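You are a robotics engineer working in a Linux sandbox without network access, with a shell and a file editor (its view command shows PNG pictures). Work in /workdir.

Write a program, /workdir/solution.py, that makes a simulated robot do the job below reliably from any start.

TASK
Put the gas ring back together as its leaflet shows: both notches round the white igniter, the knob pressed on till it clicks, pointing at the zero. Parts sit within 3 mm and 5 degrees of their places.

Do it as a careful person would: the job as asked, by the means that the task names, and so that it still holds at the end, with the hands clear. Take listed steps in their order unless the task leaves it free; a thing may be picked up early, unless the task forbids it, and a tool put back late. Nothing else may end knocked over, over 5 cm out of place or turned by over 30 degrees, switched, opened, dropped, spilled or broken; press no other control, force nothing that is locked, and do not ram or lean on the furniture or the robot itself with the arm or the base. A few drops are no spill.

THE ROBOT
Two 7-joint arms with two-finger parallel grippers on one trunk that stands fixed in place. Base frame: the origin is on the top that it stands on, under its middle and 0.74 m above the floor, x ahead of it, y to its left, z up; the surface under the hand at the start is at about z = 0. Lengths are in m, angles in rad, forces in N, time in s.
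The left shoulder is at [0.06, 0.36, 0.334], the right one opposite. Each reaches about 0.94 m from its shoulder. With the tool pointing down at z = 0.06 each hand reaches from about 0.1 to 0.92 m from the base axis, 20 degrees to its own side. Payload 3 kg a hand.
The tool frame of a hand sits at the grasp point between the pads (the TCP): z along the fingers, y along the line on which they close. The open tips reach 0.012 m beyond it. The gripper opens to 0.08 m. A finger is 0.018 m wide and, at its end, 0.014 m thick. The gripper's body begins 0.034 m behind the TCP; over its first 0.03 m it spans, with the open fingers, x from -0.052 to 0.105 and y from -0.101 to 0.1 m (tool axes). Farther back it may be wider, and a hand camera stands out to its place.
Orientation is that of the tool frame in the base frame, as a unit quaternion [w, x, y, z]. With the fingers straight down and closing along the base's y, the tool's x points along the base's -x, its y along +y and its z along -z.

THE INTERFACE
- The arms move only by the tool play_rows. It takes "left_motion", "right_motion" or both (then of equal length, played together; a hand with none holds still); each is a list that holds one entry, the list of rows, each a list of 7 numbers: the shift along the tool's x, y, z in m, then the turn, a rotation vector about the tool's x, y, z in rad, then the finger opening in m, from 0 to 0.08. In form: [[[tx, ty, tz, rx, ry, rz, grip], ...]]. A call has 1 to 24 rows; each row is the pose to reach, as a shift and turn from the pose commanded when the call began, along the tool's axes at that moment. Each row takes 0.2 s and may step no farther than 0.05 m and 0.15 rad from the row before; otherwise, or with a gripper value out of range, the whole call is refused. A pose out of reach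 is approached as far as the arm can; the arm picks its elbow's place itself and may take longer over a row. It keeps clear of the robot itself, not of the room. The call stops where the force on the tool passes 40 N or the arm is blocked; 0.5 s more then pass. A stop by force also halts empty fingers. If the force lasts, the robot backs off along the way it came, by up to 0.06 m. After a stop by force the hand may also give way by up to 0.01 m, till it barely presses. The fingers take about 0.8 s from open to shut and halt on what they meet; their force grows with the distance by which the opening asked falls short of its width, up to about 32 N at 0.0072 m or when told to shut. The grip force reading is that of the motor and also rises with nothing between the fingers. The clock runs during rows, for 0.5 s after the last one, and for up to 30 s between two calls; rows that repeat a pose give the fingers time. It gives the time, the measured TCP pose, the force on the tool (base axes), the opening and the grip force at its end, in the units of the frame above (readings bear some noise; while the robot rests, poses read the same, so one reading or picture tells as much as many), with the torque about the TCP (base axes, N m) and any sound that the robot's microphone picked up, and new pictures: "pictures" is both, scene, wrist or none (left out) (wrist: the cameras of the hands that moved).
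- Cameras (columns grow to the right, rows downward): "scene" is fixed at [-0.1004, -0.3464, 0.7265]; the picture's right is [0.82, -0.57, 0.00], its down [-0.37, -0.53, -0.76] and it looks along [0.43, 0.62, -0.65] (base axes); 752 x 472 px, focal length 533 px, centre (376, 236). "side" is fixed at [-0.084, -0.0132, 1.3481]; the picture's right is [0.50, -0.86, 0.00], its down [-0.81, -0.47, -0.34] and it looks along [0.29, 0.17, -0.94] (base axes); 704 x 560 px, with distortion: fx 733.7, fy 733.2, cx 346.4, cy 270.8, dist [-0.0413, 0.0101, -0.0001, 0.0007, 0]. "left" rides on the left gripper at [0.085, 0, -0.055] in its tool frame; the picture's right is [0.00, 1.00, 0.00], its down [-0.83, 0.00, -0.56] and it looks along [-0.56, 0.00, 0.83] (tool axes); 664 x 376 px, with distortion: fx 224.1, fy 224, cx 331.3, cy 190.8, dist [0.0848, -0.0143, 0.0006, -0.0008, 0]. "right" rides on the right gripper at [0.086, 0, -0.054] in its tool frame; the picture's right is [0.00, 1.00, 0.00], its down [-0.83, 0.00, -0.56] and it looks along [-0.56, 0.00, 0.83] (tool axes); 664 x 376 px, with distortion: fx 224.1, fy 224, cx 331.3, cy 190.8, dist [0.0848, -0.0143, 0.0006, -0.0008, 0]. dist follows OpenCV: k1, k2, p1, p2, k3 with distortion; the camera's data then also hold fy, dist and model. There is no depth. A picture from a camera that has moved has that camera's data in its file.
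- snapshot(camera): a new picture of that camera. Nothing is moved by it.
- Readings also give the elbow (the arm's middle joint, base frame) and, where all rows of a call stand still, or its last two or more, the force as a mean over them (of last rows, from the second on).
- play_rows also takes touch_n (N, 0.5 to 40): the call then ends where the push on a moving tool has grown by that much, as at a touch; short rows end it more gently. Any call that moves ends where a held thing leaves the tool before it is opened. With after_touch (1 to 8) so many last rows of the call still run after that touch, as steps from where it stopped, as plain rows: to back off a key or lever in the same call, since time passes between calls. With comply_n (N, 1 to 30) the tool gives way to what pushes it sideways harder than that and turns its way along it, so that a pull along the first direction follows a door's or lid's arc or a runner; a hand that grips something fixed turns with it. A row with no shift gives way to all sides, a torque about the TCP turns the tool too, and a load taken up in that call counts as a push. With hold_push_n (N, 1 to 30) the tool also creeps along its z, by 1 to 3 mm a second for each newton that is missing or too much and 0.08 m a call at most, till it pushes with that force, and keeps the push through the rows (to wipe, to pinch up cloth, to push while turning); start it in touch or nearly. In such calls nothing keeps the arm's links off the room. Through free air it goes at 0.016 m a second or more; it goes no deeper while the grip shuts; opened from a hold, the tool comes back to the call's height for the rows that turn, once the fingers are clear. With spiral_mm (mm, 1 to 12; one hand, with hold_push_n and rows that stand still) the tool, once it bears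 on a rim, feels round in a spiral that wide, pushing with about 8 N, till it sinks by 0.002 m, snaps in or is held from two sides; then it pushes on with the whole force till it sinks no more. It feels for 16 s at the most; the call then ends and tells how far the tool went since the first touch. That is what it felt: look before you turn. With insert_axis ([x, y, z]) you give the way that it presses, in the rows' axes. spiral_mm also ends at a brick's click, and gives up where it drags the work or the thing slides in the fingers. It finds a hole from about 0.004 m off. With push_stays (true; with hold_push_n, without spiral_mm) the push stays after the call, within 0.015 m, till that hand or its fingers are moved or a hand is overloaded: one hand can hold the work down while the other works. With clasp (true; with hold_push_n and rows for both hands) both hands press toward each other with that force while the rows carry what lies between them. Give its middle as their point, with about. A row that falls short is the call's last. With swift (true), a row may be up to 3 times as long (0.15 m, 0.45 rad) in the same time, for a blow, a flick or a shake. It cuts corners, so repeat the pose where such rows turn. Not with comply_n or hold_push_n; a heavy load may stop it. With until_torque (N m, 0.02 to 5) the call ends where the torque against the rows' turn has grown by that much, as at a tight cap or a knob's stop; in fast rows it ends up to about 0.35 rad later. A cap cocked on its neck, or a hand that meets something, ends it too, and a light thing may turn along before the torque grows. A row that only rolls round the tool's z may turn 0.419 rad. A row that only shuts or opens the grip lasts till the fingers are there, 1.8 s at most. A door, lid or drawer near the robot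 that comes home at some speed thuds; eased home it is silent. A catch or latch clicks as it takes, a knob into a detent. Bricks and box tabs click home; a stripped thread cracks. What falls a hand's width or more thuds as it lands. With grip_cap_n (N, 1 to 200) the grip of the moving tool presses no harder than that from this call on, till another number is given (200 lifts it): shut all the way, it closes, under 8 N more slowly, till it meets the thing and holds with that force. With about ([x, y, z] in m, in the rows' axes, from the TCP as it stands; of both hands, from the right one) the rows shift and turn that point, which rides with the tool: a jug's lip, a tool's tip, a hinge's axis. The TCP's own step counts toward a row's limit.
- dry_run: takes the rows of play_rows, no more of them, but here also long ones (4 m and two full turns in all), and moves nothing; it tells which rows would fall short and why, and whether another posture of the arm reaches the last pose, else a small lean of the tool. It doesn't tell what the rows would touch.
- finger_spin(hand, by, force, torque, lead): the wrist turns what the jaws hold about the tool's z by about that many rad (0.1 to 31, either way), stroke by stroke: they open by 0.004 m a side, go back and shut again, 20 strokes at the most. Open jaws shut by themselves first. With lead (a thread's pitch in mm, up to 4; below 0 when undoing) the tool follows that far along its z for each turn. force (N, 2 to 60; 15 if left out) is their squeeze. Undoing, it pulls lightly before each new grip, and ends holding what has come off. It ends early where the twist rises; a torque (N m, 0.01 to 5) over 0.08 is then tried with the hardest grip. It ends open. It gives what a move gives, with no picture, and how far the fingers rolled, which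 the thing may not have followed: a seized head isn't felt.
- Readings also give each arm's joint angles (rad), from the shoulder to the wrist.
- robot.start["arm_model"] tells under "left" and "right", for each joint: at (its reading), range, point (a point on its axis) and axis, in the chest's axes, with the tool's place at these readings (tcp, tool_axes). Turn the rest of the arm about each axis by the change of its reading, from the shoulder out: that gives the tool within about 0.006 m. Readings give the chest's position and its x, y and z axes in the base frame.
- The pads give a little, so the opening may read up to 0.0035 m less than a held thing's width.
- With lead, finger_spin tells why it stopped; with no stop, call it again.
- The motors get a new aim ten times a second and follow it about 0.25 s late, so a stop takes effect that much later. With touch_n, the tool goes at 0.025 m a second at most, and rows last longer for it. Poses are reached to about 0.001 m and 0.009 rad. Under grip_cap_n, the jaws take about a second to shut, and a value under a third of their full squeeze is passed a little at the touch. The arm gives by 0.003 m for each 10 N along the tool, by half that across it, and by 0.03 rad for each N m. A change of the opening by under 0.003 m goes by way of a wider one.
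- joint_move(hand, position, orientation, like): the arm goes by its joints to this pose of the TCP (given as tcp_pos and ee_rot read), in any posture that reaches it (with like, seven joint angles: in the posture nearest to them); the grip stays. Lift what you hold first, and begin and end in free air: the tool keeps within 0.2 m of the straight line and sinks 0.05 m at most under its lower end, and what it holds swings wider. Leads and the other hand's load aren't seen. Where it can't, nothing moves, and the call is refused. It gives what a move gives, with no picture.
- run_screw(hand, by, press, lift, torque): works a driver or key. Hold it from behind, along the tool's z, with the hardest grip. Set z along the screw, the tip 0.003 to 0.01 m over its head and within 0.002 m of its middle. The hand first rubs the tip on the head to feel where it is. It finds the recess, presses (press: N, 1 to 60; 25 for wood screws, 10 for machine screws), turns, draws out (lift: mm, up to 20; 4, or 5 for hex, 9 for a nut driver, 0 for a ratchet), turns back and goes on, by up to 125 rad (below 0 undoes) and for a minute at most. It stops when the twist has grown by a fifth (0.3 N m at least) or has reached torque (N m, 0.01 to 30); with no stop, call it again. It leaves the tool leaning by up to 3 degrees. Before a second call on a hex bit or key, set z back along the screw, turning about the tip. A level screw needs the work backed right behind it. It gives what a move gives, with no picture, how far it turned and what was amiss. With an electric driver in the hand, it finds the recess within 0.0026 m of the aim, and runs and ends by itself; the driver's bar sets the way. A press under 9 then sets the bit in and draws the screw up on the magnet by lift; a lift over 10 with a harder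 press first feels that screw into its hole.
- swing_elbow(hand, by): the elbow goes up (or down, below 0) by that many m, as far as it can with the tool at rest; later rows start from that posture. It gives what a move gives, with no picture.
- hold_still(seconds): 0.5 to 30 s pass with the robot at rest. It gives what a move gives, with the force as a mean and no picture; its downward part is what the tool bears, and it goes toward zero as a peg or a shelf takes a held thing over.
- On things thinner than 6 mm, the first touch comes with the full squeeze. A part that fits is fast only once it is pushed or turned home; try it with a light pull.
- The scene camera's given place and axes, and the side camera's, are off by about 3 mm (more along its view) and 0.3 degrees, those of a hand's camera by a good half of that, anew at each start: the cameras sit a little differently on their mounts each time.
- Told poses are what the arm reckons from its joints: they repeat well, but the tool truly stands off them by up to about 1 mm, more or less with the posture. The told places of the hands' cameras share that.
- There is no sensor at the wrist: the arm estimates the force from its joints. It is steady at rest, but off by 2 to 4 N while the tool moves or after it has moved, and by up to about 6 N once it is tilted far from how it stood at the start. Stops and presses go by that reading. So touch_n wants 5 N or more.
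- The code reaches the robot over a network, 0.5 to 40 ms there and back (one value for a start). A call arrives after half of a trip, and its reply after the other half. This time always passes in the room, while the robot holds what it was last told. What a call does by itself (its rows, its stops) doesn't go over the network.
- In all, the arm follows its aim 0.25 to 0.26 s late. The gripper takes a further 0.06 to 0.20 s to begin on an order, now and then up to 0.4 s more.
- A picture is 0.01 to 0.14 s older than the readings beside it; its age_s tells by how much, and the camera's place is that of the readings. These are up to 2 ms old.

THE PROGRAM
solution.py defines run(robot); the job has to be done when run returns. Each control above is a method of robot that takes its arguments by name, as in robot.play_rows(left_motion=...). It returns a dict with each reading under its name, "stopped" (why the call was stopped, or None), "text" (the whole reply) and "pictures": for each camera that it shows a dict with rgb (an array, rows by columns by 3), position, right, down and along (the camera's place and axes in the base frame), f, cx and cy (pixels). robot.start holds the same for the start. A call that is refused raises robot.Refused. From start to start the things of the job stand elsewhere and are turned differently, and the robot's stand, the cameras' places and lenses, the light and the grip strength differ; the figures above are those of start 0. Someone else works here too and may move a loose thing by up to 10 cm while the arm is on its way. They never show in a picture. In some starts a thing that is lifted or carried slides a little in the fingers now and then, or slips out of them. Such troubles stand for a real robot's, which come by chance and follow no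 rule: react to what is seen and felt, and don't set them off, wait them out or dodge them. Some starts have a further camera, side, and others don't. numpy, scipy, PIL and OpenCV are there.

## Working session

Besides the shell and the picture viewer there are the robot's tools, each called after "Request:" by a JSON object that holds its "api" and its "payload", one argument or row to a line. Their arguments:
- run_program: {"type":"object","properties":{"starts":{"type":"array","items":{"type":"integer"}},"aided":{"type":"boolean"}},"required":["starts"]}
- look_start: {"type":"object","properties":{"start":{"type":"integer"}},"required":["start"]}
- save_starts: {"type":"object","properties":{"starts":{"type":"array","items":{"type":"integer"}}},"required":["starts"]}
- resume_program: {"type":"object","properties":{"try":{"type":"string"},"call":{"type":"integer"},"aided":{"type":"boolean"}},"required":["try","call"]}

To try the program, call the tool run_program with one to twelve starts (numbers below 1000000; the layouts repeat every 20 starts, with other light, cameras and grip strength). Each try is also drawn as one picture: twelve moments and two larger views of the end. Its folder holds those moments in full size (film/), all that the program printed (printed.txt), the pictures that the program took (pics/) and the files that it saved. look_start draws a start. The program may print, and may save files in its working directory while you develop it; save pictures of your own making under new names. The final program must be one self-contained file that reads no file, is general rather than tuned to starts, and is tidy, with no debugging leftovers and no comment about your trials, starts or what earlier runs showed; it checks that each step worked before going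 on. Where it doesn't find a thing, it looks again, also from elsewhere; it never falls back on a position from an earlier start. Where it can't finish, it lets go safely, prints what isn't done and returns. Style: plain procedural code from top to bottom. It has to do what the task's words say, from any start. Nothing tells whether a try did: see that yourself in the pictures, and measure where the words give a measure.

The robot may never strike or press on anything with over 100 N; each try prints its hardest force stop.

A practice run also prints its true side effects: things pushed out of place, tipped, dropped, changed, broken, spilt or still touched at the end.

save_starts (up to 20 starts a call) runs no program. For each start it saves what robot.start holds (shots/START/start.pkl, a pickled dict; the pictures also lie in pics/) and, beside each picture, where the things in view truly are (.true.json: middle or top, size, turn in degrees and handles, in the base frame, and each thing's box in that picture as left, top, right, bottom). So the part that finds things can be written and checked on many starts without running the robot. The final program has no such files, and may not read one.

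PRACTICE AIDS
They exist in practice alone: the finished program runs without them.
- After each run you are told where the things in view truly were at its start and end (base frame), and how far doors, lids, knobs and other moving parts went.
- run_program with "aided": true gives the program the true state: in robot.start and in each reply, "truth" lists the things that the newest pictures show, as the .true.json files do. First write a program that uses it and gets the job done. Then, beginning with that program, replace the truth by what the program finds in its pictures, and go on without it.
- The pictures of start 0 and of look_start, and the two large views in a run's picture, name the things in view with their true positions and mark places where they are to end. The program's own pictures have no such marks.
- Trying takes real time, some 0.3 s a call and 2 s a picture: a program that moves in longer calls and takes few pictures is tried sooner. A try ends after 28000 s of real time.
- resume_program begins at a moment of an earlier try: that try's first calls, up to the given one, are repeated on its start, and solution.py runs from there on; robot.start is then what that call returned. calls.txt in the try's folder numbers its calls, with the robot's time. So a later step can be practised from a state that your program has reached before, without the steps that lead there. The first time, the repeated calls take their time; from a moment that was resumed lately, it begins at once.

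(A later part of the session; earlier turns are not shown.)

Request:
{"api": "run_program", "payload": {
  "starts": [70,71,72,73,74,75,76,77,78,79]
}}

```text
start 70: the program ran to its end; ended at 602 s after 472 calls; force stops 0; side effects: none; picture: runs/032_start70/film.png
truly, at the start (base frame, m): drip pan middle [0.206, -0.257, 0.007], turned -104.0 degrees; burner crown middle [0.459, 0.11, 0.011], turned -98.0 degrees; burner cap middle [0.483, 0.28, 0.007], turned 85.0 degrees; pan support middle [0.292, 0.163, 0.025], turned -91.0 degrees; coffee pot star middle [0.415, -0.244, 0.006], turned -149.0 degrees; knob collar middle [0.59, -0.378, 0.004], turned 37.0 degrees; gas knob middle [0.246, -0.373, 0.011], turned 10.0 degrees; gas ring leaflet middle [0.623, -0.002, 0.133], turned -92.0 degrees; tall peg middle [0.37, -0.443, 0.062], turned 90.0 degrees; tall peg middle [0.414, -0.487, 0.062], turned 90.0 degrees; short peg middle [0.414, -0.443, 0.041], turned 90.0 degrees; short peg middle [0.37, -0.487, 0.041], turned 90.0 degrees; short peg middle [0.326, -0.443, 0.041], turned 90.0 degrees; tall peg middle [0.282, -0.443, 0.062], turned 90.0 degrees; short peg middle [0.326, -0.487, 0.041], turned 90.0 degrees; tall peg middle [0.282, -0.487, 0.062], turned 90.0 degrees
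truly, at the end (base frame, m): drip pan middle [0.362, -0.04, 0.065], turned -89.0 degrees; burner crown middle [0.362, -0.04, 0.075], turned -90.0 degrees; burner cap middle [0.362, -0.04, 0.086], turned -19.0 degrees; pan support middle [0.362, -0.04, 0.083], turned -90.0 degrees; coffee pot star middle [0.362, -0.041, 0.106], turned -90.0 degrees; knob collar middle [0.244, -0.04, 0.062], turned 14.0 degrees; gas knob middle [0.243, -0.04, 0.078], turned -89.0 degrees; tall peg middle [0.414, -0.487, 0.062], turned 90.0 degrees; tall peg middle [0.37, -0.443, 0.062], turned 90.0 degrees; short peg middle [0.414, -0.443, 0.041], turned 90.0 degrees; short peg middle [0.37, -0.487, 0.041], turned 90.0 degrees; short peg middle [0.326, -0.443, 0.041], turned 90.0 degrees; tall peg middle [0.282, -0.443, 0.062], turned 90.0 degrees; short peg middle [0.326, -0.487, 0.041], turned 90.0 degrees; tall peg middle [0.282, -0.487, 0.062], turned 90.0 degrees; roof knob middle [0.426, 0.41, 0.009], turned 90.0 degrees
The gas ring is back together.

start 71: the program ran to its end; ended at 520 s after 407 calls; force stops 0; side effects: none; picture: runs/032_start71/film.png
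truly, at the start (base frame, m): drip pan middle [0.217, 0.169, 0.007], turned -165.0 degrees; burner crown middle [0.467, 0.619, 0.011], turned -80.0 degrees; burner cap middle [0.368, 0.643, 0.007], turned -142.0 degrees; pan support middle [0.168, 0.683, 0.025], turned 79.0 degrees; coffee pot star middle [0.384, 0.223, 0.006], turned 117.0 degrees; knob collar middle [0.501, 0.212, 0.004], turned 97.0 degrees; gas knob middle [0.517, 0.097, 0.011], turned 106.0 degrees; tall peg middle [0.414, 0.013, 0.062], turned 90.0 degrees; short peg middle [0.414, 0.057, 0.041], turned 90.0 degrees; tall peg middle [0.37, 0.057, 0.062], turned 90.0 degrees; short peg middle [0.37, 0.013, 0.041], turned 90.0 degrees; gas ring middle [0.346, 0.46, 0.042], turned -90.0 degrees; short peg middle [0.326, 0.057, 0.041], turned 90.0 degrees; short peg middle [0.326, 0.013, 0.041], turned 90.0 degrees; saucer rack leaflet middle [0.63, -0.2, 0.133], turned -90.0 degrees; tall peg middle [0.282, 0.057, 0.062], turned 90.0 degrees
truly, at the end (base frame, m): drip pan middle [0.362, 0.459, 0.065], turned -90.0 degrees; burner crown middle [0.362, 0.46, 0.075], turned -90.0 degrees; burner cap middle [0.362, 0.46, 0.086], turned -66.0 degrees; pan support middle [0.362, 0.459, 0.083], turned 90.0 degrees; coffee pot star middle [0.361, 0.459, 0.106], turned 180.0 degrees; knob collar middle [0.243, 0.46, 0.062], turned -148.0 degrees; gas knob middle [0.243, 0.46, 0.078], turned -89.0 degrees; gas ring leaflet middle [0.63, 0.46, 0.133], turned -90.0 degrees; gas ring middle [0.346, 0.46, 0.042], turned -90.0 degrees; saucer rack leaflet middle [0.63, -0.2, 0.133], turned -90.0 degrees; peg rail middle [0.463, -0.2, 0.009], turned 90.0 degrees; peg rail middle [0.401, -0.2, 0.009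], turned 90.0 degrees; drip slab middle [0.281, -0.2, 0.013], turned -90.0 degrees
The gas ring is back together.

start 72: the program ran to its end; ended at 593 s after 517 calls; force stops 0; side effects: none; picture: runs/032_start72/film.png
truly, at the start (base frame, m): drip pan middle [0.291, -0.227, 0.007], turned 173.0 degrees; burner crown middle [0.461, 0.268, 0.011], turned 13.0 degrees; burner cap middle [0.45, 0.146, 0.007], turned -135.0 degrees; pan support middle [0.224, 0.196, 0.025], turned 180.0 degrees; coffee pot star middle [0.445, -0.222, 0.006], turned 129.0 degrees; knob collar middle [0.628, -0.345, 0.004], turned 133.0 degrees; gas knob middle [0.474, -0.375, 0.011], turned 15.0 degrees; tall peg middle [0.37, -0.443, 0.062], turned 90.0 degrees; gas ring leaflet middle [0.635, -0.084, 0.133], turned -89.0 degrees; short peg middle [0.414, -0.443, 0.041], turned 90.0 degrees; tall peg middle [0.414, -0.487, 0.062], turned 90.0 degrees; tall peg middle [0.282, -0.443, 0.062], turned 90.0 degrees; short peg middle [0.326, -0.443, 0.041], turned 90.0 degrees; short peg middle [0.37, -0.487, 0.041], turned 90.0 degrees; tall peg middle [0.282, -0.487, 0.062], turned 90.0 degrees; short peg middle [0.326, -0.487, 0.041], turned 90.0 degrees
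truly, at the end (base frame, m): drip pan middle [0.362, -0.04, 0.065], turned -90.0 degrees; burner crown middle [0.362, -0.04, 0.075], turned -90.0 degrees; burner cap middle [0.361, -0.041, 0.086], turned -105.0 degrees; pan support middle [0.362, -0.04, 0.083], turned -90.0 degrees; coffee pot star middle [0.362, -0.04, 0.106], turned -180.0 degrees; knob collar middle [0.243, -0.041, 0.062], turned -138.0 degrees; gas knob middle [0.243, -0.041, 0.078], turned -90.0 degrees; tall peg middle [0.414, -0.487, 0.062], turned 90.0 degrees; tall peg middle [0.37, -0.443, 0.062], turned 90.0 degrees; short peg middle [0.414, -0.443, 0.041], turned 90.0 degrees; short peg middle [0.37, -0.487, 0.041], turned 90.0 degrees; short peg middle [0.326, -0.443, 0.041], turned 90.0 degrees; tall peg middle [0.282, -0.443, 0.062], turned 90.0 degrees; short peg middle [0.326, -0.487, 0.041], turned 90.0 degrees; tall peg middle [0.282, -0.487, 0.062], turned 90.0 degrees; roof knob middle [0.426, 0.41, 0.009], turned 90.0 degrees
The gas ring is back together.

start 73: the program ran to its end; ended at 506 s after 326 calls; force stops 0; side effects: none; picture: runs/032_start73/film.png
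truly, at the start (base frame, m): drip pan middle [0.064, -0.149, 0.007], turned -59.0 degrees; burner crown middle [0.388, 0.223, 0.011], turned -5.0 degrees; burner cap middle [0.404, 0.31, 0.007], turned -80.0 degrees; pan support middle [0.23, 0.26, 0.025], turned -8.0 degrees; coffee pot star middle [0.262, -0.213, 0.006], turned -94.0 degrees; knob collar middle [0.334, -0.319, 0.004], turned -159.0 degrees; gas knob middle [0.399, -0.256, 0.011], turned 114.0 degrees; tall peg middle [0.364, -0.437, 0.062], turned 90.0 degrees; short peg middle [0.364, -0.393, 0.041], turned 90.0 degrees; tall peg middle [0.32, -0.393, 0.062], turned 90.0 degrees; gas ring leaflet middle [0.561, -0.045, 0.133], turned -87.0 degrees; short peg middle [0.32, -0.437, 0.041], turned 90.0 degrees; short peg middle [0.276, -0.393, 0.041], turned 90.0 degrees; short peg middle [0.276, -0.437, 0.041], turned 90.0 degrees; tall peg middle [0.232, -0.393, 0.062], turned 90.0 degrees; peg holder middle [0.276, -0.415, 0.011], turned -90.0 degrees
truly, at the end (base frame, m): drip pan middle [0.311, 0.01, 0.065], turned -90.0 degrees; burner crown middle [0.312, 0.01, 0.075], turned -90.0 degrees; burner cap middle [0.311, 0.009, 0.086], turned -140.0 degrees; pan support middle [0.312, 0.01, 0.083], turned 90.0 degrees; coffee pot star middle [0.313, 0.01, 0.106], turned -90.0 degrees; knob collar middle [0.193, 0.009, 0.062], turned -84.0 degrees; gas knob middle [0.193, 0.009, 0.078], turned -89.0 degrees; tall peg middle [0.364, -0.437, 0.062], turned 90.0 degrees; tall peg middle [0.32, -0.393, 0.062], turned 90.0 degrees; short peg middle [0.364, -0.393, 0.041], turned 90.0 degrees; short peg middle [0.32, -0.437, 0.041], turned 90.0 degrees; toy pail middle [0.386, 0.4, 0.017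], turned 120.0 degrees; short peg middle [0.276, -0.437, 0.041], turned 90.0 degrees; roof knob middle [0.376, 0.46, 0.009], turned 90.0 degrees; short peg middle [0.276, -0.393, 0.041], turned 90.0 degrees; tall peg middle [0.232, -0.437, 0.062], turned 90.0 degrees
The gas ring is back together.

start 74: the program ran to its end; ended at 543 s after 357 calls; force stops 0; side effects: none; picture: runs/032_start74/film.png
truly, at the start (base frame, m): drip pan middle [0.206, -0.244, 0.007], turned 27.0 degrees; burner crown middle [0.444, 0.193, 0.011], turned 86.0 degrees; burner cap middle [0.53, 0.364, 0.007], turned 162.0 degrees; pan support middle [0.093, 0.182, 0.025], turned 178.0 degrees; coffee pot star middle [0.399, -0.18, 0.006], turned 123.0 degrees; knob collar middle [0.389, -0.311, 0.004], turned 42.0 degrees; gas knob middle [0.469, -0.313, 0.011], turned -115.0 degrees; gas ring leaflet middle [0.624, 0.001, 0.133], turned -89.0 degrees; saucer rack leaflet middle [0.63, -0.65, 0.133], turned -90.0 degrees; tall peg middle [0.414, -0.437, 0.062], turned 90.0 degrees; short peg middle [0.414, -0.393, 0.041], turned 90.0 degrees; gas ring middle [0.346, 0.01, 0.042], turned -90.0 degrees; tall peg middle [0.37, -0.393, 0.062], turned 90.0 degrees; short peg middle [0.37, -0.437, 0.041], turned 90.0 degrees; short peg middle [0.326, -0.393, 0.041], turned 90.0 degrees; short peg middle [0.326, -0.437, 0.041], turned 90.0 degrees
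truly, at the end (base frame, m): drip pan middle [0.362, 0.009, 0.065], turned -89.0 degrees; burner crown middle [0.362, 0.009, 0.075], turned -90.0 degrees; burner cap middle [0.362, 0.01, 0.086], turned 42.0 degrees; pan support middle [0.361, 0.009, 0.083], turned 90.0 degrees; coffee pot star middle [0.362, 0.009, 0.106], turned -180.0 degrees; knob collar middle [0.243, 0.009, 0.062], turned 131.0 degrees; gas knob middle [0.243, 0.01, 0.078], turned -90.0 degrees; tall peg middle [0.414, -0.437, 0.062], turned 90.0 degrees; tall peg middle [0.37, -0.393, 0.062], turned 90.0 degrees; short peg middle [0.414, -0.393, 0.041], turned 90.0 degrees; short peg middle [0.37, -0.437, 0.041], turned 90.0 degrees; short peg middle [0.326, -0.437, 0.041], turned 90.0 degrees; tall peg middle [0.282, -0.437, 0.062], turned 90.0 degrees; short peg middle [0.326, -0.393, 0.041], turned 90.0 degrees; tall peg middle [0.282, -0.393, 0.062], turned 90.0 degrees; toy pail middle [0.436, 0.4, 0.017], turned 120.0 degrees
The gas ring is back together.

start 75: the program ran to its end; ended at 437 s after 310 calls; force stops 0; side effects: none; picture: runs/032_start75/film.png
truly, at the start (base frame, m): drip pan middle [0.297, -0.311, 0.007], turned -77.0 degrees; burner crown middle [0.414, 0.084, 0.011], turned -7.0 degrees; burner cap middle [0.472, 0.181, 0.007], turned 117.0 degrees; pan support middle [0.264, 0.12, 0.025], turned 83.0 degrees; coffee pot star middle [0.453, -0.266, 0.006], turned 6.0 degrees; knob collar middle [0.445, -0.417, 0.004], turned 86.0 degrees; gas knob middle [0.544, -0.408, 0.011], turned 178.0 degrees; gas ring leaflet middle [0.624, -0.116, 0.133], turned -90.0 degrees; tall peg middle [0.37, -0.493, 0.062], turned 90.0 degrees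; tall peg middle [0.414, -0.537, 0.062], turned 90.0 degrees; short peg middle [0.414, -0.493, 0.041], turned 90.0 degrees; short peg middle [0.326, -0.493, 0.041], turned 90.0 degrees; short peg middle [0.37, -0.537, 0.041], turned 90.0 degrees; tall peg middle [0.282, -0.493, 0.062], turned 90.0 degrees; short peg middle [0.326, -0.537, 0.041], turned 90.0 degrees; tall peg middle [0.282, -0.537, 0.062], turned 90.0 degrees
truly, at the end (base frame, m): drip pan middle [0.362, -0.09, 0.065], turned -90.0 degrees; burner crown middle [0.362, -0.09, 0.075], turned -90.0 degrees; burner cap middle [0.362, -0.09, 0.086], turned 177.0 degrees; pan support middle [0.361, -0.09, 0.083], turned 90.0 degrees; coffee pot star middle [0.361, -0.09, 0.106], turned 90.0 degrees; knob collar middle [0.243, -0.091, 0.062], turned -154.0 degrees; gas knob middle [0.243, -0.091, 0.078], turned -89.0 degrees; tall peg middle [0.37, -0.493, 0.062], turned 90.0 degrees; tall peg middle [0.414, -0.537, 0.062], turned 90.0 degrees; short peg middle [0.414, -0.493, 0.041], turned 90.0 degrees; short peg middle [0.37, -0.537, 0.041], turned 90.0 degrees; short peg middle [0.326, -0.493, 0.041], turned 90.0 degrees; tall peg middle [0.282, -0.493, 0.062], turned 90.0 degrees; short peg middle [0.326, -0.537, 0.041], turned 90.0 degrees; roof knob middle [0.426, 0.415, 0.009], turned 90.0 degrees; tall peg middle [0.282, -0.537, 0.062], turned 90.0 degrees
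The gas ring is back together.

start 76: the program ran to its end; ended at 505 s after 337 calls; force stops 0; side effects: none; picture: runs/032_start76/film.png
truly, at the start (base frame, m): drip pan middle [0.132, -0.116, 0.007], turned -2.0 degrees; burner crown middle [0.404, 0.25, 0.011], turned 69.0 degrees; burner cap middle [0.525, 0.322, 0.007], turned 84.0 degrees; pan support middle [0.241, 0.269, 0.025], turned 173.0 degrees; coffee pot star middle [0.429, -0.129, 0.006], turned 123.0 degrees; knob collar middle [0.286, -0.167, 0.004], turned 162.0 degrees; gas knob middle [0.532, -0.281, 0.011], turned -62.0 degrees; gas ring leaflet middle [0.633, -0.004, 0.133], turned -89.0 degrees; tall peg middle [0.414, -0.387, 0.062], turned 90.0 degrees; short peg middle [0.414, -0.343, 0.041], turned 90.0 degrees; tall peg middle [0.37, -0.343, 0.062], turned 90.0 degrees; saucer rack leaflet middle [0.63, -0.6, 0.133], turned -90.0 degrees; short peg middle [0.37, -0.387, 0.041], turned 90.0 degrees; short peg middle [0.326, -0.343, 0.041], turned 90.0 degrees; short peg middle [0.326, -0.387, 0.041], turned 90.0 degrees; tall peg middle [0.282, -0.343, 0.062], turned 90.0 degrees
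truly, at the end (base frame, m): drip pan middle [0.362, 0.06, 0.065], turned -90.0 degrees; burner crown middle [0.362, 0.06, 0.075], turned -90.0 degrees; burner cap middle [0.362, 0.06, 0.086], turned 55.0 degrees; pan support middle [0.362, 0.06, 0.083], turned -90.0 degrees; coffee pot star middle [0.362, 0.06, 0.106], turned 180.0 degrees; knob collar middle [0.243, 0.059, 0.062], turned -92.0 degrees; gas knob middle [0.243, 0.06, 0.078], turned -89.0 degrees; tall peg middle [0.414, -0.387, 0.062], turned 90.0 degrees; tall peg middle [0.37, -0.343, 0.062], turned 90.0 degrees; short peg middle [0.37, -0.387, 0.041], turned 90.0 degrees; short peg middle [0.414, -0.343, 0.041], turned 90.0 degrees; short peg middle [0.326, -0.387, 0.041], turned 90.0 degrees; tall peg middle [0.282, -0.387, 0.062], turned 90.0 degrees; toy pail middle [0.436, 0.45, 0.017], turned 120.0 degrees; short peg middle [0.326, -0.343, 0.041], turned 90.0 degrees; tall peg middle [0.282, -0.343, 0.062], turned 90.0 degrees
The gas ring is back together.

start 77: the program ran to its end; ended at 502 s after 327 calls; force stops 0; side effects: none; picture: runs/032_start77/film.png
truly, at the start (base frame, m): drip pan middle [0.264, -0.25, 0.007], turned 174.0 degrees; burner crown middle [0.554, 0.258, 0.011], turned 129.0 degrees; burner cap middle [0.414, 0.194, 0.007], turned 36.0 degrees; pan support middle [0.187, 0.193, 0.025], turned -177.0 degrees; coffee pot star middle [0.43, -0.246, 0.006], turned 137.0 degrees; knob collar middle [0.543, -0.377, 0.004], turned 168.0 degrees; gas knob middle [0.465, -0.362, 0.011], turned 31.0 degrees; tall peg middle [0.37, -0.443, 0.062], turned 90.0 degrees; tall peg middle [0.414, -0.487, 0.062], turned 90.0 degrees; short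 peg middle [0.414, -0.443, 0.041], turned 90.0 degrees; gas ring leaflet middle [0.633, -0.063, 0.133], turned -90.0 degrees; short peg middle [0.37, -0.487, 0.041], turned 90.0 degrees; short peg middle [0.326, -0.443, 0.041], turned 90.0 degrees; tall peg middle [0.282, -0.443, 0.062], turned 90.0 degrees; short peg middle [0.326, -0.487, 0.041], turned 90.0 degrees; tall peg middle [0.282, -0.487, 0.062], turned 90.0 degrees
truly, at the end (base frame, m): drip pan middle [0.362, -0.04, 0.065], turned -90.0 degrees; burner crown middle [0.362, -0.04, 0.075], turned -90.0 degrees; burner cap middle [0.362, -0.04, 0.086], turned 51.0 degrees; pan support middle [0.362, -0.041, 0.083], turned -90.0 degrees; coffee pot star middle [0.362, -0.041, 0.106], turned 180.0 degrees; knob collar middle [0.243, -0.039, 0.062], turned 104.0 degrees; gas knob middle [0.243, -0.04, 0.078], turned -90.0 degrees; tall peg middle [0.414, -0.487, 0.062], turned 90.0 degrees; tall peg middle [0.37, -0.443, 0.062], turned 90.0 degrees; short peg middle [0.414, -0.443, 0.041], turned 90.0 degrees; short peg middle [0.37, -0.487, 0.041], turned 90.0 degrees; short peg middle [0.326, -0.443, 0.041], turned 90.0 degrees; tall peg middle [0.282, -0.443, 0.062], turned 90.0 degrees; short peg middle [0.326, -0.487, 0.041], turned 90.0 degrees; tall peg middle [0.282, -0.487, 0.062], turned 90.0 degrees; roof knob middle [0.426, 0.41, 0.009], turned 90.0 degrees
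The gas ring is back together.

start 78: the program ran to its end; ended at 681 s after 490 calls; force stops 0; side effects: none; picture: runs/032_start78/film.png
truly, at the start (base frame, m): drip pan middle [0.191, 0.094, 0.007], turned 137.0 degrees; burner crown middle [0.536, 0.589, 0.011], turned 34.0 degrees; burner cap middle [0.441, 0.548, 0.007], turned -57.0 degrees; pan support middle [0.231, 0.568, 0.025], turned 174.0 degrees; coffee pot star middle [0.436, 0.185, 0.006], turned 130.0 degrees; knob collar middle [0.446, 0.037, 0.004], turned -29.0 degrees; gas knob middle [0.572, 0.009, 0.011], turned -78.0 degrees; gas ring leaflet middle [0.63, 0.3, 0.133], turned -92.0 degrees; gas ring middle [0.346, 0.36, 0.042], turned -90.0 degrees; short peg middle [0.414, -0.043, 0.041], turned 90.0 degrees; tall peg middle [0.414, -0.087, 0.062], turned 90.0 degrees; tall peg middle [0.37, -0.043, 0.062], turned 90.0 degrees; short peg middle [0.37, -0.087, 0.041], turned 90.0 degrees; short peg middle [0.326, -0.043, 0.041], turned 90.0 degrees; saucer rack leaflet middle [0.63, -0.3, 0.133], turned -90.0 degrees; short peg middle [0.326, -0.087, 0.041], turned 90.0 degrees
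truly, at the end (base frame, m): drip pan middle [0.362, 0.36, 0.065], turned -91.0 degrees; burner crown middle [0.362, 0.36, 0.075], turned -90.0 degrees; burner cap middle [0.362, 0.36, 0.086], turned 3.0 degrees; pan support middle [0.362, 0.36, 0.083], turned 90.0 degrees; coffee pot star middle [0.363, 0.36, 0.106], turned -180.0 degrees; knob collar middle [0.243, 0.36, 0.062], turned -74.0 degrees; gas knob middle [0.243, 0.36, 0.078], turned -90.0 degrees; gas ring middle [0.346, 0.36, 0.042], turned -90.0 degrees; gas ring leaflet middle [0.63, 0.3, 0.133], turned -92.0 degrees; saucer rack leaflet middle [0.63, -0.3, 0.133], turned -90.0 degrees; peg rail middle [0.463, -0.3, 0.009], turned 90.0 degrees; peg rail middle [0.401, -0.3, 0.009], turned 90.0 degrees; drip slab middle [0.281, -0.3, 0.013], turned -90.0 degrees; tall peg middle [0.414, -0.087, 0.062], turned 90.0 degrees
The gas ring is back together.

start 79: the program ran to its end; ended at 630 s after 401 calls; force stops 0; side effects: none; picture: runs/032_start79/film.png
truly, at the start (base frame, m): drip pan middle [0.257, -0.325, 0.007], turned -113.0 degrees; burner crown middle [0.421, 0.144, 0.011], turned 174.0 degrees; burner cap middle [0.405, 0.225, 0.007], turned 9.0 degrees; pan support middle [0.171, 0.213, 0.025], turned 7.0 degrees; coffee pot star middle [0.439, -0.236, 0.006], turned -166.0 degrees; knob collar middle [0.319, -0.184, 0.004], turned 39.0 degrees; gas knob middle [0.629, -0.33, 0.011], turned 2.0 degrees; gas ring leaflet middle [0.622, -0.021, 0.133], turned -89.0 degrees; tall peg middle [0.414, -0.487, 0.062], turned 90.0 degrees; short peg middle [0.414, -0.443, 0.041], turned 90.0 degrees; tall peg middle [0.37, -0.443, 0.062], turned 90.0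 degrees; short peg middle [0.37, -0.487, 0.041], turned 90.0 degrees; short peg middle [0.326, -0.487, 0.041], turned 90.0 degrees; short peg middle [0.326, -0.443, 0.041], turned 90.0 degrees; tall peg middle [0.282, -0.487, 0.062], turned 90.0 degrees; tall peg middle [0.282, -0.443, 0.062], turned 90.0 degrees
truly, at the end (base frame, m): drip pan middle [0.361, -0.04, 0.065], turned -90.0 degrees; burner crown middle [0.362, -0.041, 0.075], turned -90.0 degrees; burner cap middle [0.362, -0.04, 0.086], turned 53.0 degrees; pan support middle [0.362, -0.04, 0.083], turned 0.0 degrees; coffee pot star middle [0.363, -0.04, 0.106], turned -90.0 degrees; knob collar middle [0.243, -0.04, 0.062], turned -35.0 degrees; gas knob middle [0.243, -0.04, 0.078], turned -90.0 degrees; tall peg middle [0.414, -0.487, 0.062], turned 90.0 degrees; tall peg middle [0.37, -0.443, 0.062], turned 90.0 degrees; short peg middle [0.414, -0.443, 0.041], turned 90.0 degrees; short peg middle [0.37, -0.487, 0.041], turned 90.0 degrees; short peg middle [0.326, -0.443, 0.041], turned 90.0 degrees; tall peg middle [0.282, -0.443, 0.062], turned 90.0 degrees; short peg middle [0.326, -0.487, 0.041], turned 90.0 degrees; tall peg middle [0.282, -0.487, 0.062], turned 90.0 degrees; roof knob middle [0.426, 0.41, 0.009], turned 90.0 degrees
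The gas ring is back together.
```

```bash
cd /workdir && python dev/sum2.py 32 | cut -c1-500
```

```text
===== 032_start70
support  |L169 <181 left the tool> NOPICK S |R201 
collar  |R268 NOPICK S |R287 
knob  |R399table S |R437 
 602 END cpu 72 rss 286
===== 032_start71
knob  |L313table S |L351 NH NH 
 520 END cpu 61 rss 280
===== 032_start72
collar  |R318drag S |R416drag S |R444 
 593 END cpu 50 rss 288
===== 032_start73
 506 END cpu 43 rss 288
===== 032_start74
crown  |L106 NH NH NH NH 
 543 END cpu 47 rss 290
===== 032_start75
 437 END cpu 42 rss 289
===== 032_start76
pan  |L52 NH NH 
 505 END cpu 45 rss 288
===== 032_start77
crown  |L103 NH 
 502 END cpu 45 rss 288
===== 032_start78
crown  |L101 <114 left the tool> NOPICK S |L136 
knob  |R408table S |R453 
 680 END cpu 141 rss 289
===== 032_start79
cap  |L134 <145 left the tool> NOPICK S |L159 
support  |R195 <209 left the tool> NOPICK S |R239 NH 
 630 END cpu 52 rss 290
```

```bash
cd /workdir && ls && wc -l src/*.py && awk 'length>100' src/*.py | head && cat dev/build.sh
```

```text
dev
pics
runs
shots
solution.py
src
src_bak16
src_bak21
src_bak26
src_bak30
start0
v
  289 src/a_geometry.py
  443 src/b_vision.py
  272 src/c_motion.py
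  764 src/d_job.py
 1768 total
#!/bin/bash
cd /workdir
if [ "$1" = final ]; then cat src/[a-d]_*.py > solution.py; else cat src/[a-d]_*.py dev/hooks.py $1 > solution.py; fi
python -c "import runpy;runpy.run_path('solution.py')" && wc -l solution.py
```

```bash
cd /workdir && cat src/c_motion.py
```

```text
# ---------------------------------------------------------------- moving

SIDE = {'left': 1, 'right': -1}
SHOULDERS = {hand: np.array([0.06, 0.36 * SIDE[hand], 0.334]) for hand in HANDS}
BASE_RADIUS, TRUNK_RADIUS = 0.095, 0.065
DOWN = frame(pitch=np.pi)
WRIST = np.array([0, 0, -0.207])
NEAREST, FARTHEST, WIDEST_TWIST = 0.255, 0.80, 160 * DEG
SAFE_HEIGHT, HIGHEST = 0.34, 0.38
OPEN = 0.08
GENTLE_SQUEEZE, FULL_SQUEEZE = 7, 200
EMPTY_HAND = hand_points(0, OPEN)
FOREARM = np.mgrid[-0.19:-0.04:6j, -0.135:0.135:10j, -0.05:-0.05:1j].reshape(3, -1).T


def arm_coordinates(hand, tool):
    """The wrist's bearing and distance from the shoulder, the tool's height, its twist from the
    middle of the last joint's range, its pitch and its roll.
    """
    x, y, _ = apply(tool, WRIST) - SHOULDERS[hand]
    yaw, pitch, roll = Rotation.from_matrix((tool @ DOWN)[:3, :3]).as_euler('ZYX')
    bearing = np.arctan2(y, x)
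    twist = wrapped(yaw - bearing + SIDE[hand] * 45 * DEG)
    return np.array([bearing, np.hypot(x, y), tool[2, 3], twist, pitch, roll])


def tool_at(hand, coordinates):
    bearing, distance, height, twist, pitch, roll = coordinates
    tool = frame(0, 0, height, twist + bearing - SIDE[hand] * 45 * DEG, pitch, roll) @ DOWN
    wrist = SHOULDERS[hand][:2] + distance * np.array([np.cos(bearing), np.sin(bearing)])
    tool[:2, 3] = wrist - apply(tool, WRIST)[:2]
    return tool


def other_hand(hand):
    return 'right' if hand == 'left' else 'left'


def reach_cost(hand, tool):
    """Grows toward the limits of the arm and is infinite beyond them."""
    bearing, distance, _, twist, _, _ = arm_coordinates(hand, tool)
    cramped = (distance - NEAREST) / 0.085
    slack = min((FARTHEST - distance) / 0.06, (WIDEST_TWIST - abs(twist)) / (35 * DEG),
                (105 * DEG - abs(bearing)) / (15 * DEG))
    if min(cramped, slack) < 0:
        return np.inf
    return (10 * max(0, 1 - cramped) ** 2 + 3 * max(0, 1 - slack) ** 2
            + 0.1 * abs(twist) + 0.3 * abs(bearing))


def pillar_gap(points, hand):
    """How far points stay from the trunk, the arms' bases and the other arm's wider shoulder."""
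    bulge = np.interp(points[:, 2], (0.2, 0.27), (0, 0.04))
    gaps = [norm(points[:, :2] - SHOULDERS[arm][:2], axis=1) - BASE_RADIUS - bulge * (arm != hand)
            for arm in HANDS]
    return np.min(gaps + [norm(points[:, :2], axis=1) - TRUNK_RADIUS])


def forearm_meets(height_map, hand, tool):
    """Whether the underside of the forearm's wide end would touch something."""
    wrist = frame(*apply(tool, WRIST), arm_coordinates(hand, tool)[0])
    return overlaps(height_map, apply(wrist, FOREARM)).max() > 0


def between(start, end, stride):
    """Evenly spaced poses after start, up to end; a turn counts by an arm of 0.3 m."""
    step = step_between(start, end)
    count = 1 + int(max(norm(step[:3]), 0.3 * norm(step[3:])) / stride)
    return [start @ pose_of_step(step * (i + 1) / count) for i in range(count)]


def routes(hand, start, end, points, height_map, slopes):
    """Paths from start to end, round the shoulder and above all that is in the way, the best
    first. With a slope of 0 they keep to one height; with 1 they are low wherever they can be.
    """
    first, last = arm_coordinates(hand, start), arm_coordinates(hand, end)
    shares = np.linspace(0, 1, 2 + int(max(abs(last - first) * [30, 50, 0, 8, 8, 8])))
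    apart = 0.02 * abs(np.subtract.outer(range(len(shares)), range(len(shares))))
    choices = []
    for bulge, slope in itertools.product((0, 0.05, -0.05, 0.1, -0.1, 0.15), slopes):
        track = first + shares[:, None] * (last - first)
        room = np.clip(track[:, 1] + bulge, NEAREST + 0.075, FARTHEST - 0.03) - track[:, 1]
        track[:, 1] += room * np.sin(np.pi * shares)
        track[:, 2] = 0
        tools = [tool_at(hand, coordinates) for coordinates in track]
        floors = np.array([overlaps(height_map, apply(tool, points)).max() for tool in tools])
        floors = maximum_filter1d(floors + 0.018, 3).clip(min(first[2], last[2]), HIGHEST)
        floors[0], floors[-1] = first[2], last[2]
        tools = list(map(raised, tools, (floors - slope * apart).max(1)))
        tools = between(start, tools[0], 0.04) + tools[1:] + between(tools[-1], end, 0.04)
        crowding = sum(max(0, 0.01 - pillar_gap(apply(tool, points), hand)) for tool in tools)
        choices.append((floors.max() + 5 * crowding + 0.1 * abs(bulge), [start] + tools))
        choices.sort(key=lambda choice: choice[0])
        if floors.max() <= max(first[2], last[2]) and not crowding:
            yield choices.pop(0)[1]
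    yield from (path for _, path in choices)


def empty_route(world, hand, goal, height_map):
    return next(routes(hand, world['tools'][hand], goal, EMPTY_HAND, height_map, slopes=(0, 1)))


def row_to(start, tool, opening):
    return [float(value) for value in (*step_between(start, tool), opening)]


def measured_tool(reply, hand):
    w, x, y, z = reply[hand + '_ee_rot']
    tool = frame(*reply[hand + '_tcp_pos'])
    tool[:3, :3] = Rotation.from_quat([x, y, z, w]).as_matrix()
    return tool


def sounds_in(reply):
    return ''.join(line for line in reply['text'].splitlines() if line.startswith('heard'))


def play(world, rows, **options):
    """Play rows for one hand or both; tells whether they ran to their end.

    Rows count from where a hand was last told to be, which is kept in world['tools'].
    """
    motions = {hand + '_motion': [rows[hand]] for hand in rows}
    reply = world['reply'] = world['robot'].play_rows(**motions, **options)
    world['heard'] += sounds_in(reply)
    ran = not reply['stopped']
    for hand in rows:
        aim = world['tools'][hand] @ pose_of_step(rows[hand][-1][:6])
        measured = measured_tool(reply, hand)
        miss = step_between(aim, measured)
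        there = ran and norm(miss[:3]) < 4 * MM and norm(miss[3:]) < 2.5 * DEG
        ran = ran and (there or 'out of reach' not in reply['text'])
        world['tools'][hand] = aim if there else measured
        if 'left the tool' in reply['text']:
            world['holding'], world['last seen'] = None, measured[:3, 3]
    return ran


def move(world, paths, stride=0.04, **options):
    """Take hands through lists of poses of equal length, at most stride metres a row."""
    tracks = {hand: [world['tools'][hand]] for hand in paths}
    for goals in zip(*paths.values()):
        starts = [track[-1] for track in tracks.values()]
        steps = [step_between(start, goal) for start, goal in zip(starts, goals)]
        count = 1 + int(max(max(norm(step[:3]), 0.3 * norm(step[3:])) for step in steps) / stride)
        for track, start, step in zip(tracks.values(), starts, steps):
            track += [start @ pose_of_step(step * (i + 1) / count) for i in range(count)]
    tracks = {hand: track + track[-1:] for hand, track in tracks.items()}
    for i in range(1, max(map(len, tracks.values())), 22):
        rows = {hand: [row_to(track[i - 1], tool, world['openings'][hand])
                       for tool in track[i:i + 22]] for hand, track in tracks.items()}
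        if not play(world, rows, **options):
            return False
    return True


def follow(world, hand, path, stride=0.04):
    """Take a hand along a path; if it is held up, it goes back to where the path began."""
    if move(world, {hand: path}, stride):
        return True
    nearest = np.argmin([norm(step_between(world['tools'][hand], tool)) for tool in path])
    move(world, {hand: path[max(0, nearest - 1)::-1]}, stride)
    return False


def ease(world, hand, tool, stride=4 * MM):
    """Move slowly and stop at a touch; tells whether the hand got there."""
    return move(world, {hand: [tool]}, stride, touch_n=8)


def rise(world, hand, height):
    return move(world, {hand: [raised(world['tools'][hand], height)]}, stride=0.012)


def set_fingers(world, hand, opening, squeeze=FULL_SQUEEZE):
    world['openings'][hand] = float(min(opening, OPEN))
    play(world, {hand: [[0.0] * 6 + [world['openings'][hand]]] * 3}, grip_cap_n=squeeze)


def look(world, hand):
    """A view from where the hand is. Moves are aimed by sight, so the pose that is kept for the
    hand is drawn toward the one that comes with the picture.
    """
    reply = world['robot'].snapshot(camera=hand)
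    world['heard'] += sounds_in(reply)
    view = make_view(world, hand, reply['pictures'][hand], world['reply'][hand + '_width'])
    tool = world['tools'][hand]
    world['tools'][hand] = tool @ pose_of_step(0.7 * step_between(tool, view['tool']))
    return view


def can_follow(world, hand, path):
    """Ask the robot whether the hand can go through these poses."""
    rows = [[0.0] * 7]
    for index in np.unique(np.linspace(0, len(path) - 1, 24).round().astype(int)):
        row = row_to(world['tools'][hand], path[index], world['openings'][hand])
        turns = [row[3:6] + laps * 2 * np.pi * unit(np.array(row[3:6])) for laps in (0, -1, 1)]
        row[3:6] = min(turns, key=lambda turn: norm(turn - rows[-1][3:6])).tolist()
        rows.append(row)
    return 'short' not in world['robot'].dry_run(**{hand + '_motion': [rows[1:]]})['text']


def is_twisted(world, hand):
    """Whether the elbow has drifted to the side or the wrist has turned over."""
    joints = world['reply'][hand + '_joint angles']
    return abs(joints[2]) > 0.7 or abs(joints[4]) > 1.6


def untwist(world, hand, tool):
    """Go to this pose by the joints, into the posture with the elbow up."""
    x, y, z, w = Rotation.from_matrix(tool[:3, :3]).as_quat().tolist()
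    plain = [-SIDE[hand] * float(arm_coordinates(hand, tool)[0]), -0.4, 0, 2.4, 0, 1.15, -0.8]
    with contextlib.suppress(world['robot'].Refused):
        world['reply'] = world['robot'].joint_move(hand=hand, position=tool[:3, 3].tolist(),
                                                   orientation=[w, x, y, z], like=plain)
        world['tools'][hand] = measured_tool(world['reply'], hand)


def park(world, hand, outward=0.42):
    """Lift a hand out of the way, so far to its own side."""
    side = outward - 0.36
    bearing, distance = SIDE[hand] * np.arctan2(side, 0.3), max(0.38, np.hypot(side, 0.3))
    goal = tool_at(hand, [bearing, distance, SAFE_HEIGHT, 0, 0, 0])
    if norm(step_between(world['tools'][hand], goal)) > 0.02:
        move(world, {hand: empty_route(world, hand, goal, obstacles(world, None, 10 * MM))})
    if is_twisted(world, hand) and world['tools'][hand][2, 3] > 0.15:
        untwist(world, hand, goal)


def make_way(world, hand, tools):
    """Put this arm into a plain posture, and park the other clear of where this one is going."""
    if is_twisted(world, hand):
        park(world, hand)
    other = other_hand(hand)
    outward = max([0.42] + [SIDE[other] * tool[1, 3] + 0.4 for tool in tools])
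    _, y, z = world['tools'][other][:3, 3]
    if SIDE[other] * y < outward - 0.03 or z < SAFE_HEIGHT - 0.06:
        park(world, other, outward)


def travel(world, hand, goal):
    """Take an empty hand to a pose above the table; tells whether it got there."""
    make_way(world, hand, [goal])
    path = empty_route(world, hand, goal, obstacles(world, None, 10 * MM))
    return can_follow(world, hand, path) and follow(world, hand, path)


def look_round(world, point, count, hands=HANDS, distances=(0.22, 0.28, 0.36)):
    """Views of a point from so many different sides, taken by one of these hands."""
    height_map = obstacles(world, None, 20 * MM)
    choices = []
    yaws = range(0, 360, 20)
    for hand, yaw, pitch, distance in itertools.product(hands, yaws, (5, 22), distances):
        tool = (frame(*point, yaw * DEG, pitch * DEG) @ DOWN @ frame(*-CAMERA_MOUNT[:3, 3])
                @ frame(*-distance * CAMERA_MOUNT[:3, 2]))
        cloud = apply(tool, EMPTY_HAND)
        cost = reach_cost(hand, tool) + 5 * distance + pitch / 100
        if (cost < np.inf and tool[2, 3] > 0.14 and overlaps(height_map, cloud).max() < -0.025
                and pillar_gap(cloud, hand) > 0.02):
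            choices.append((cost, hand, yaw, tool))
    views, used = [], []
    choices.sort(key=lambda choice: choice[0])
    for spacing, (_, hand, yaw, tool) in itertools.product((70, 30), choices):
        if (len(views) < count and (spacing < 70 or all(view['hand'] == hand for view in views))
                and all(abs(wrapped(yaw - other, 360)) > spacing for other in used)):
            world['openings'][hand] = OPEN
            if travel(world, hand, tool):
                views.append(look(world, hand))
                used.append(yaw)
    return views
```

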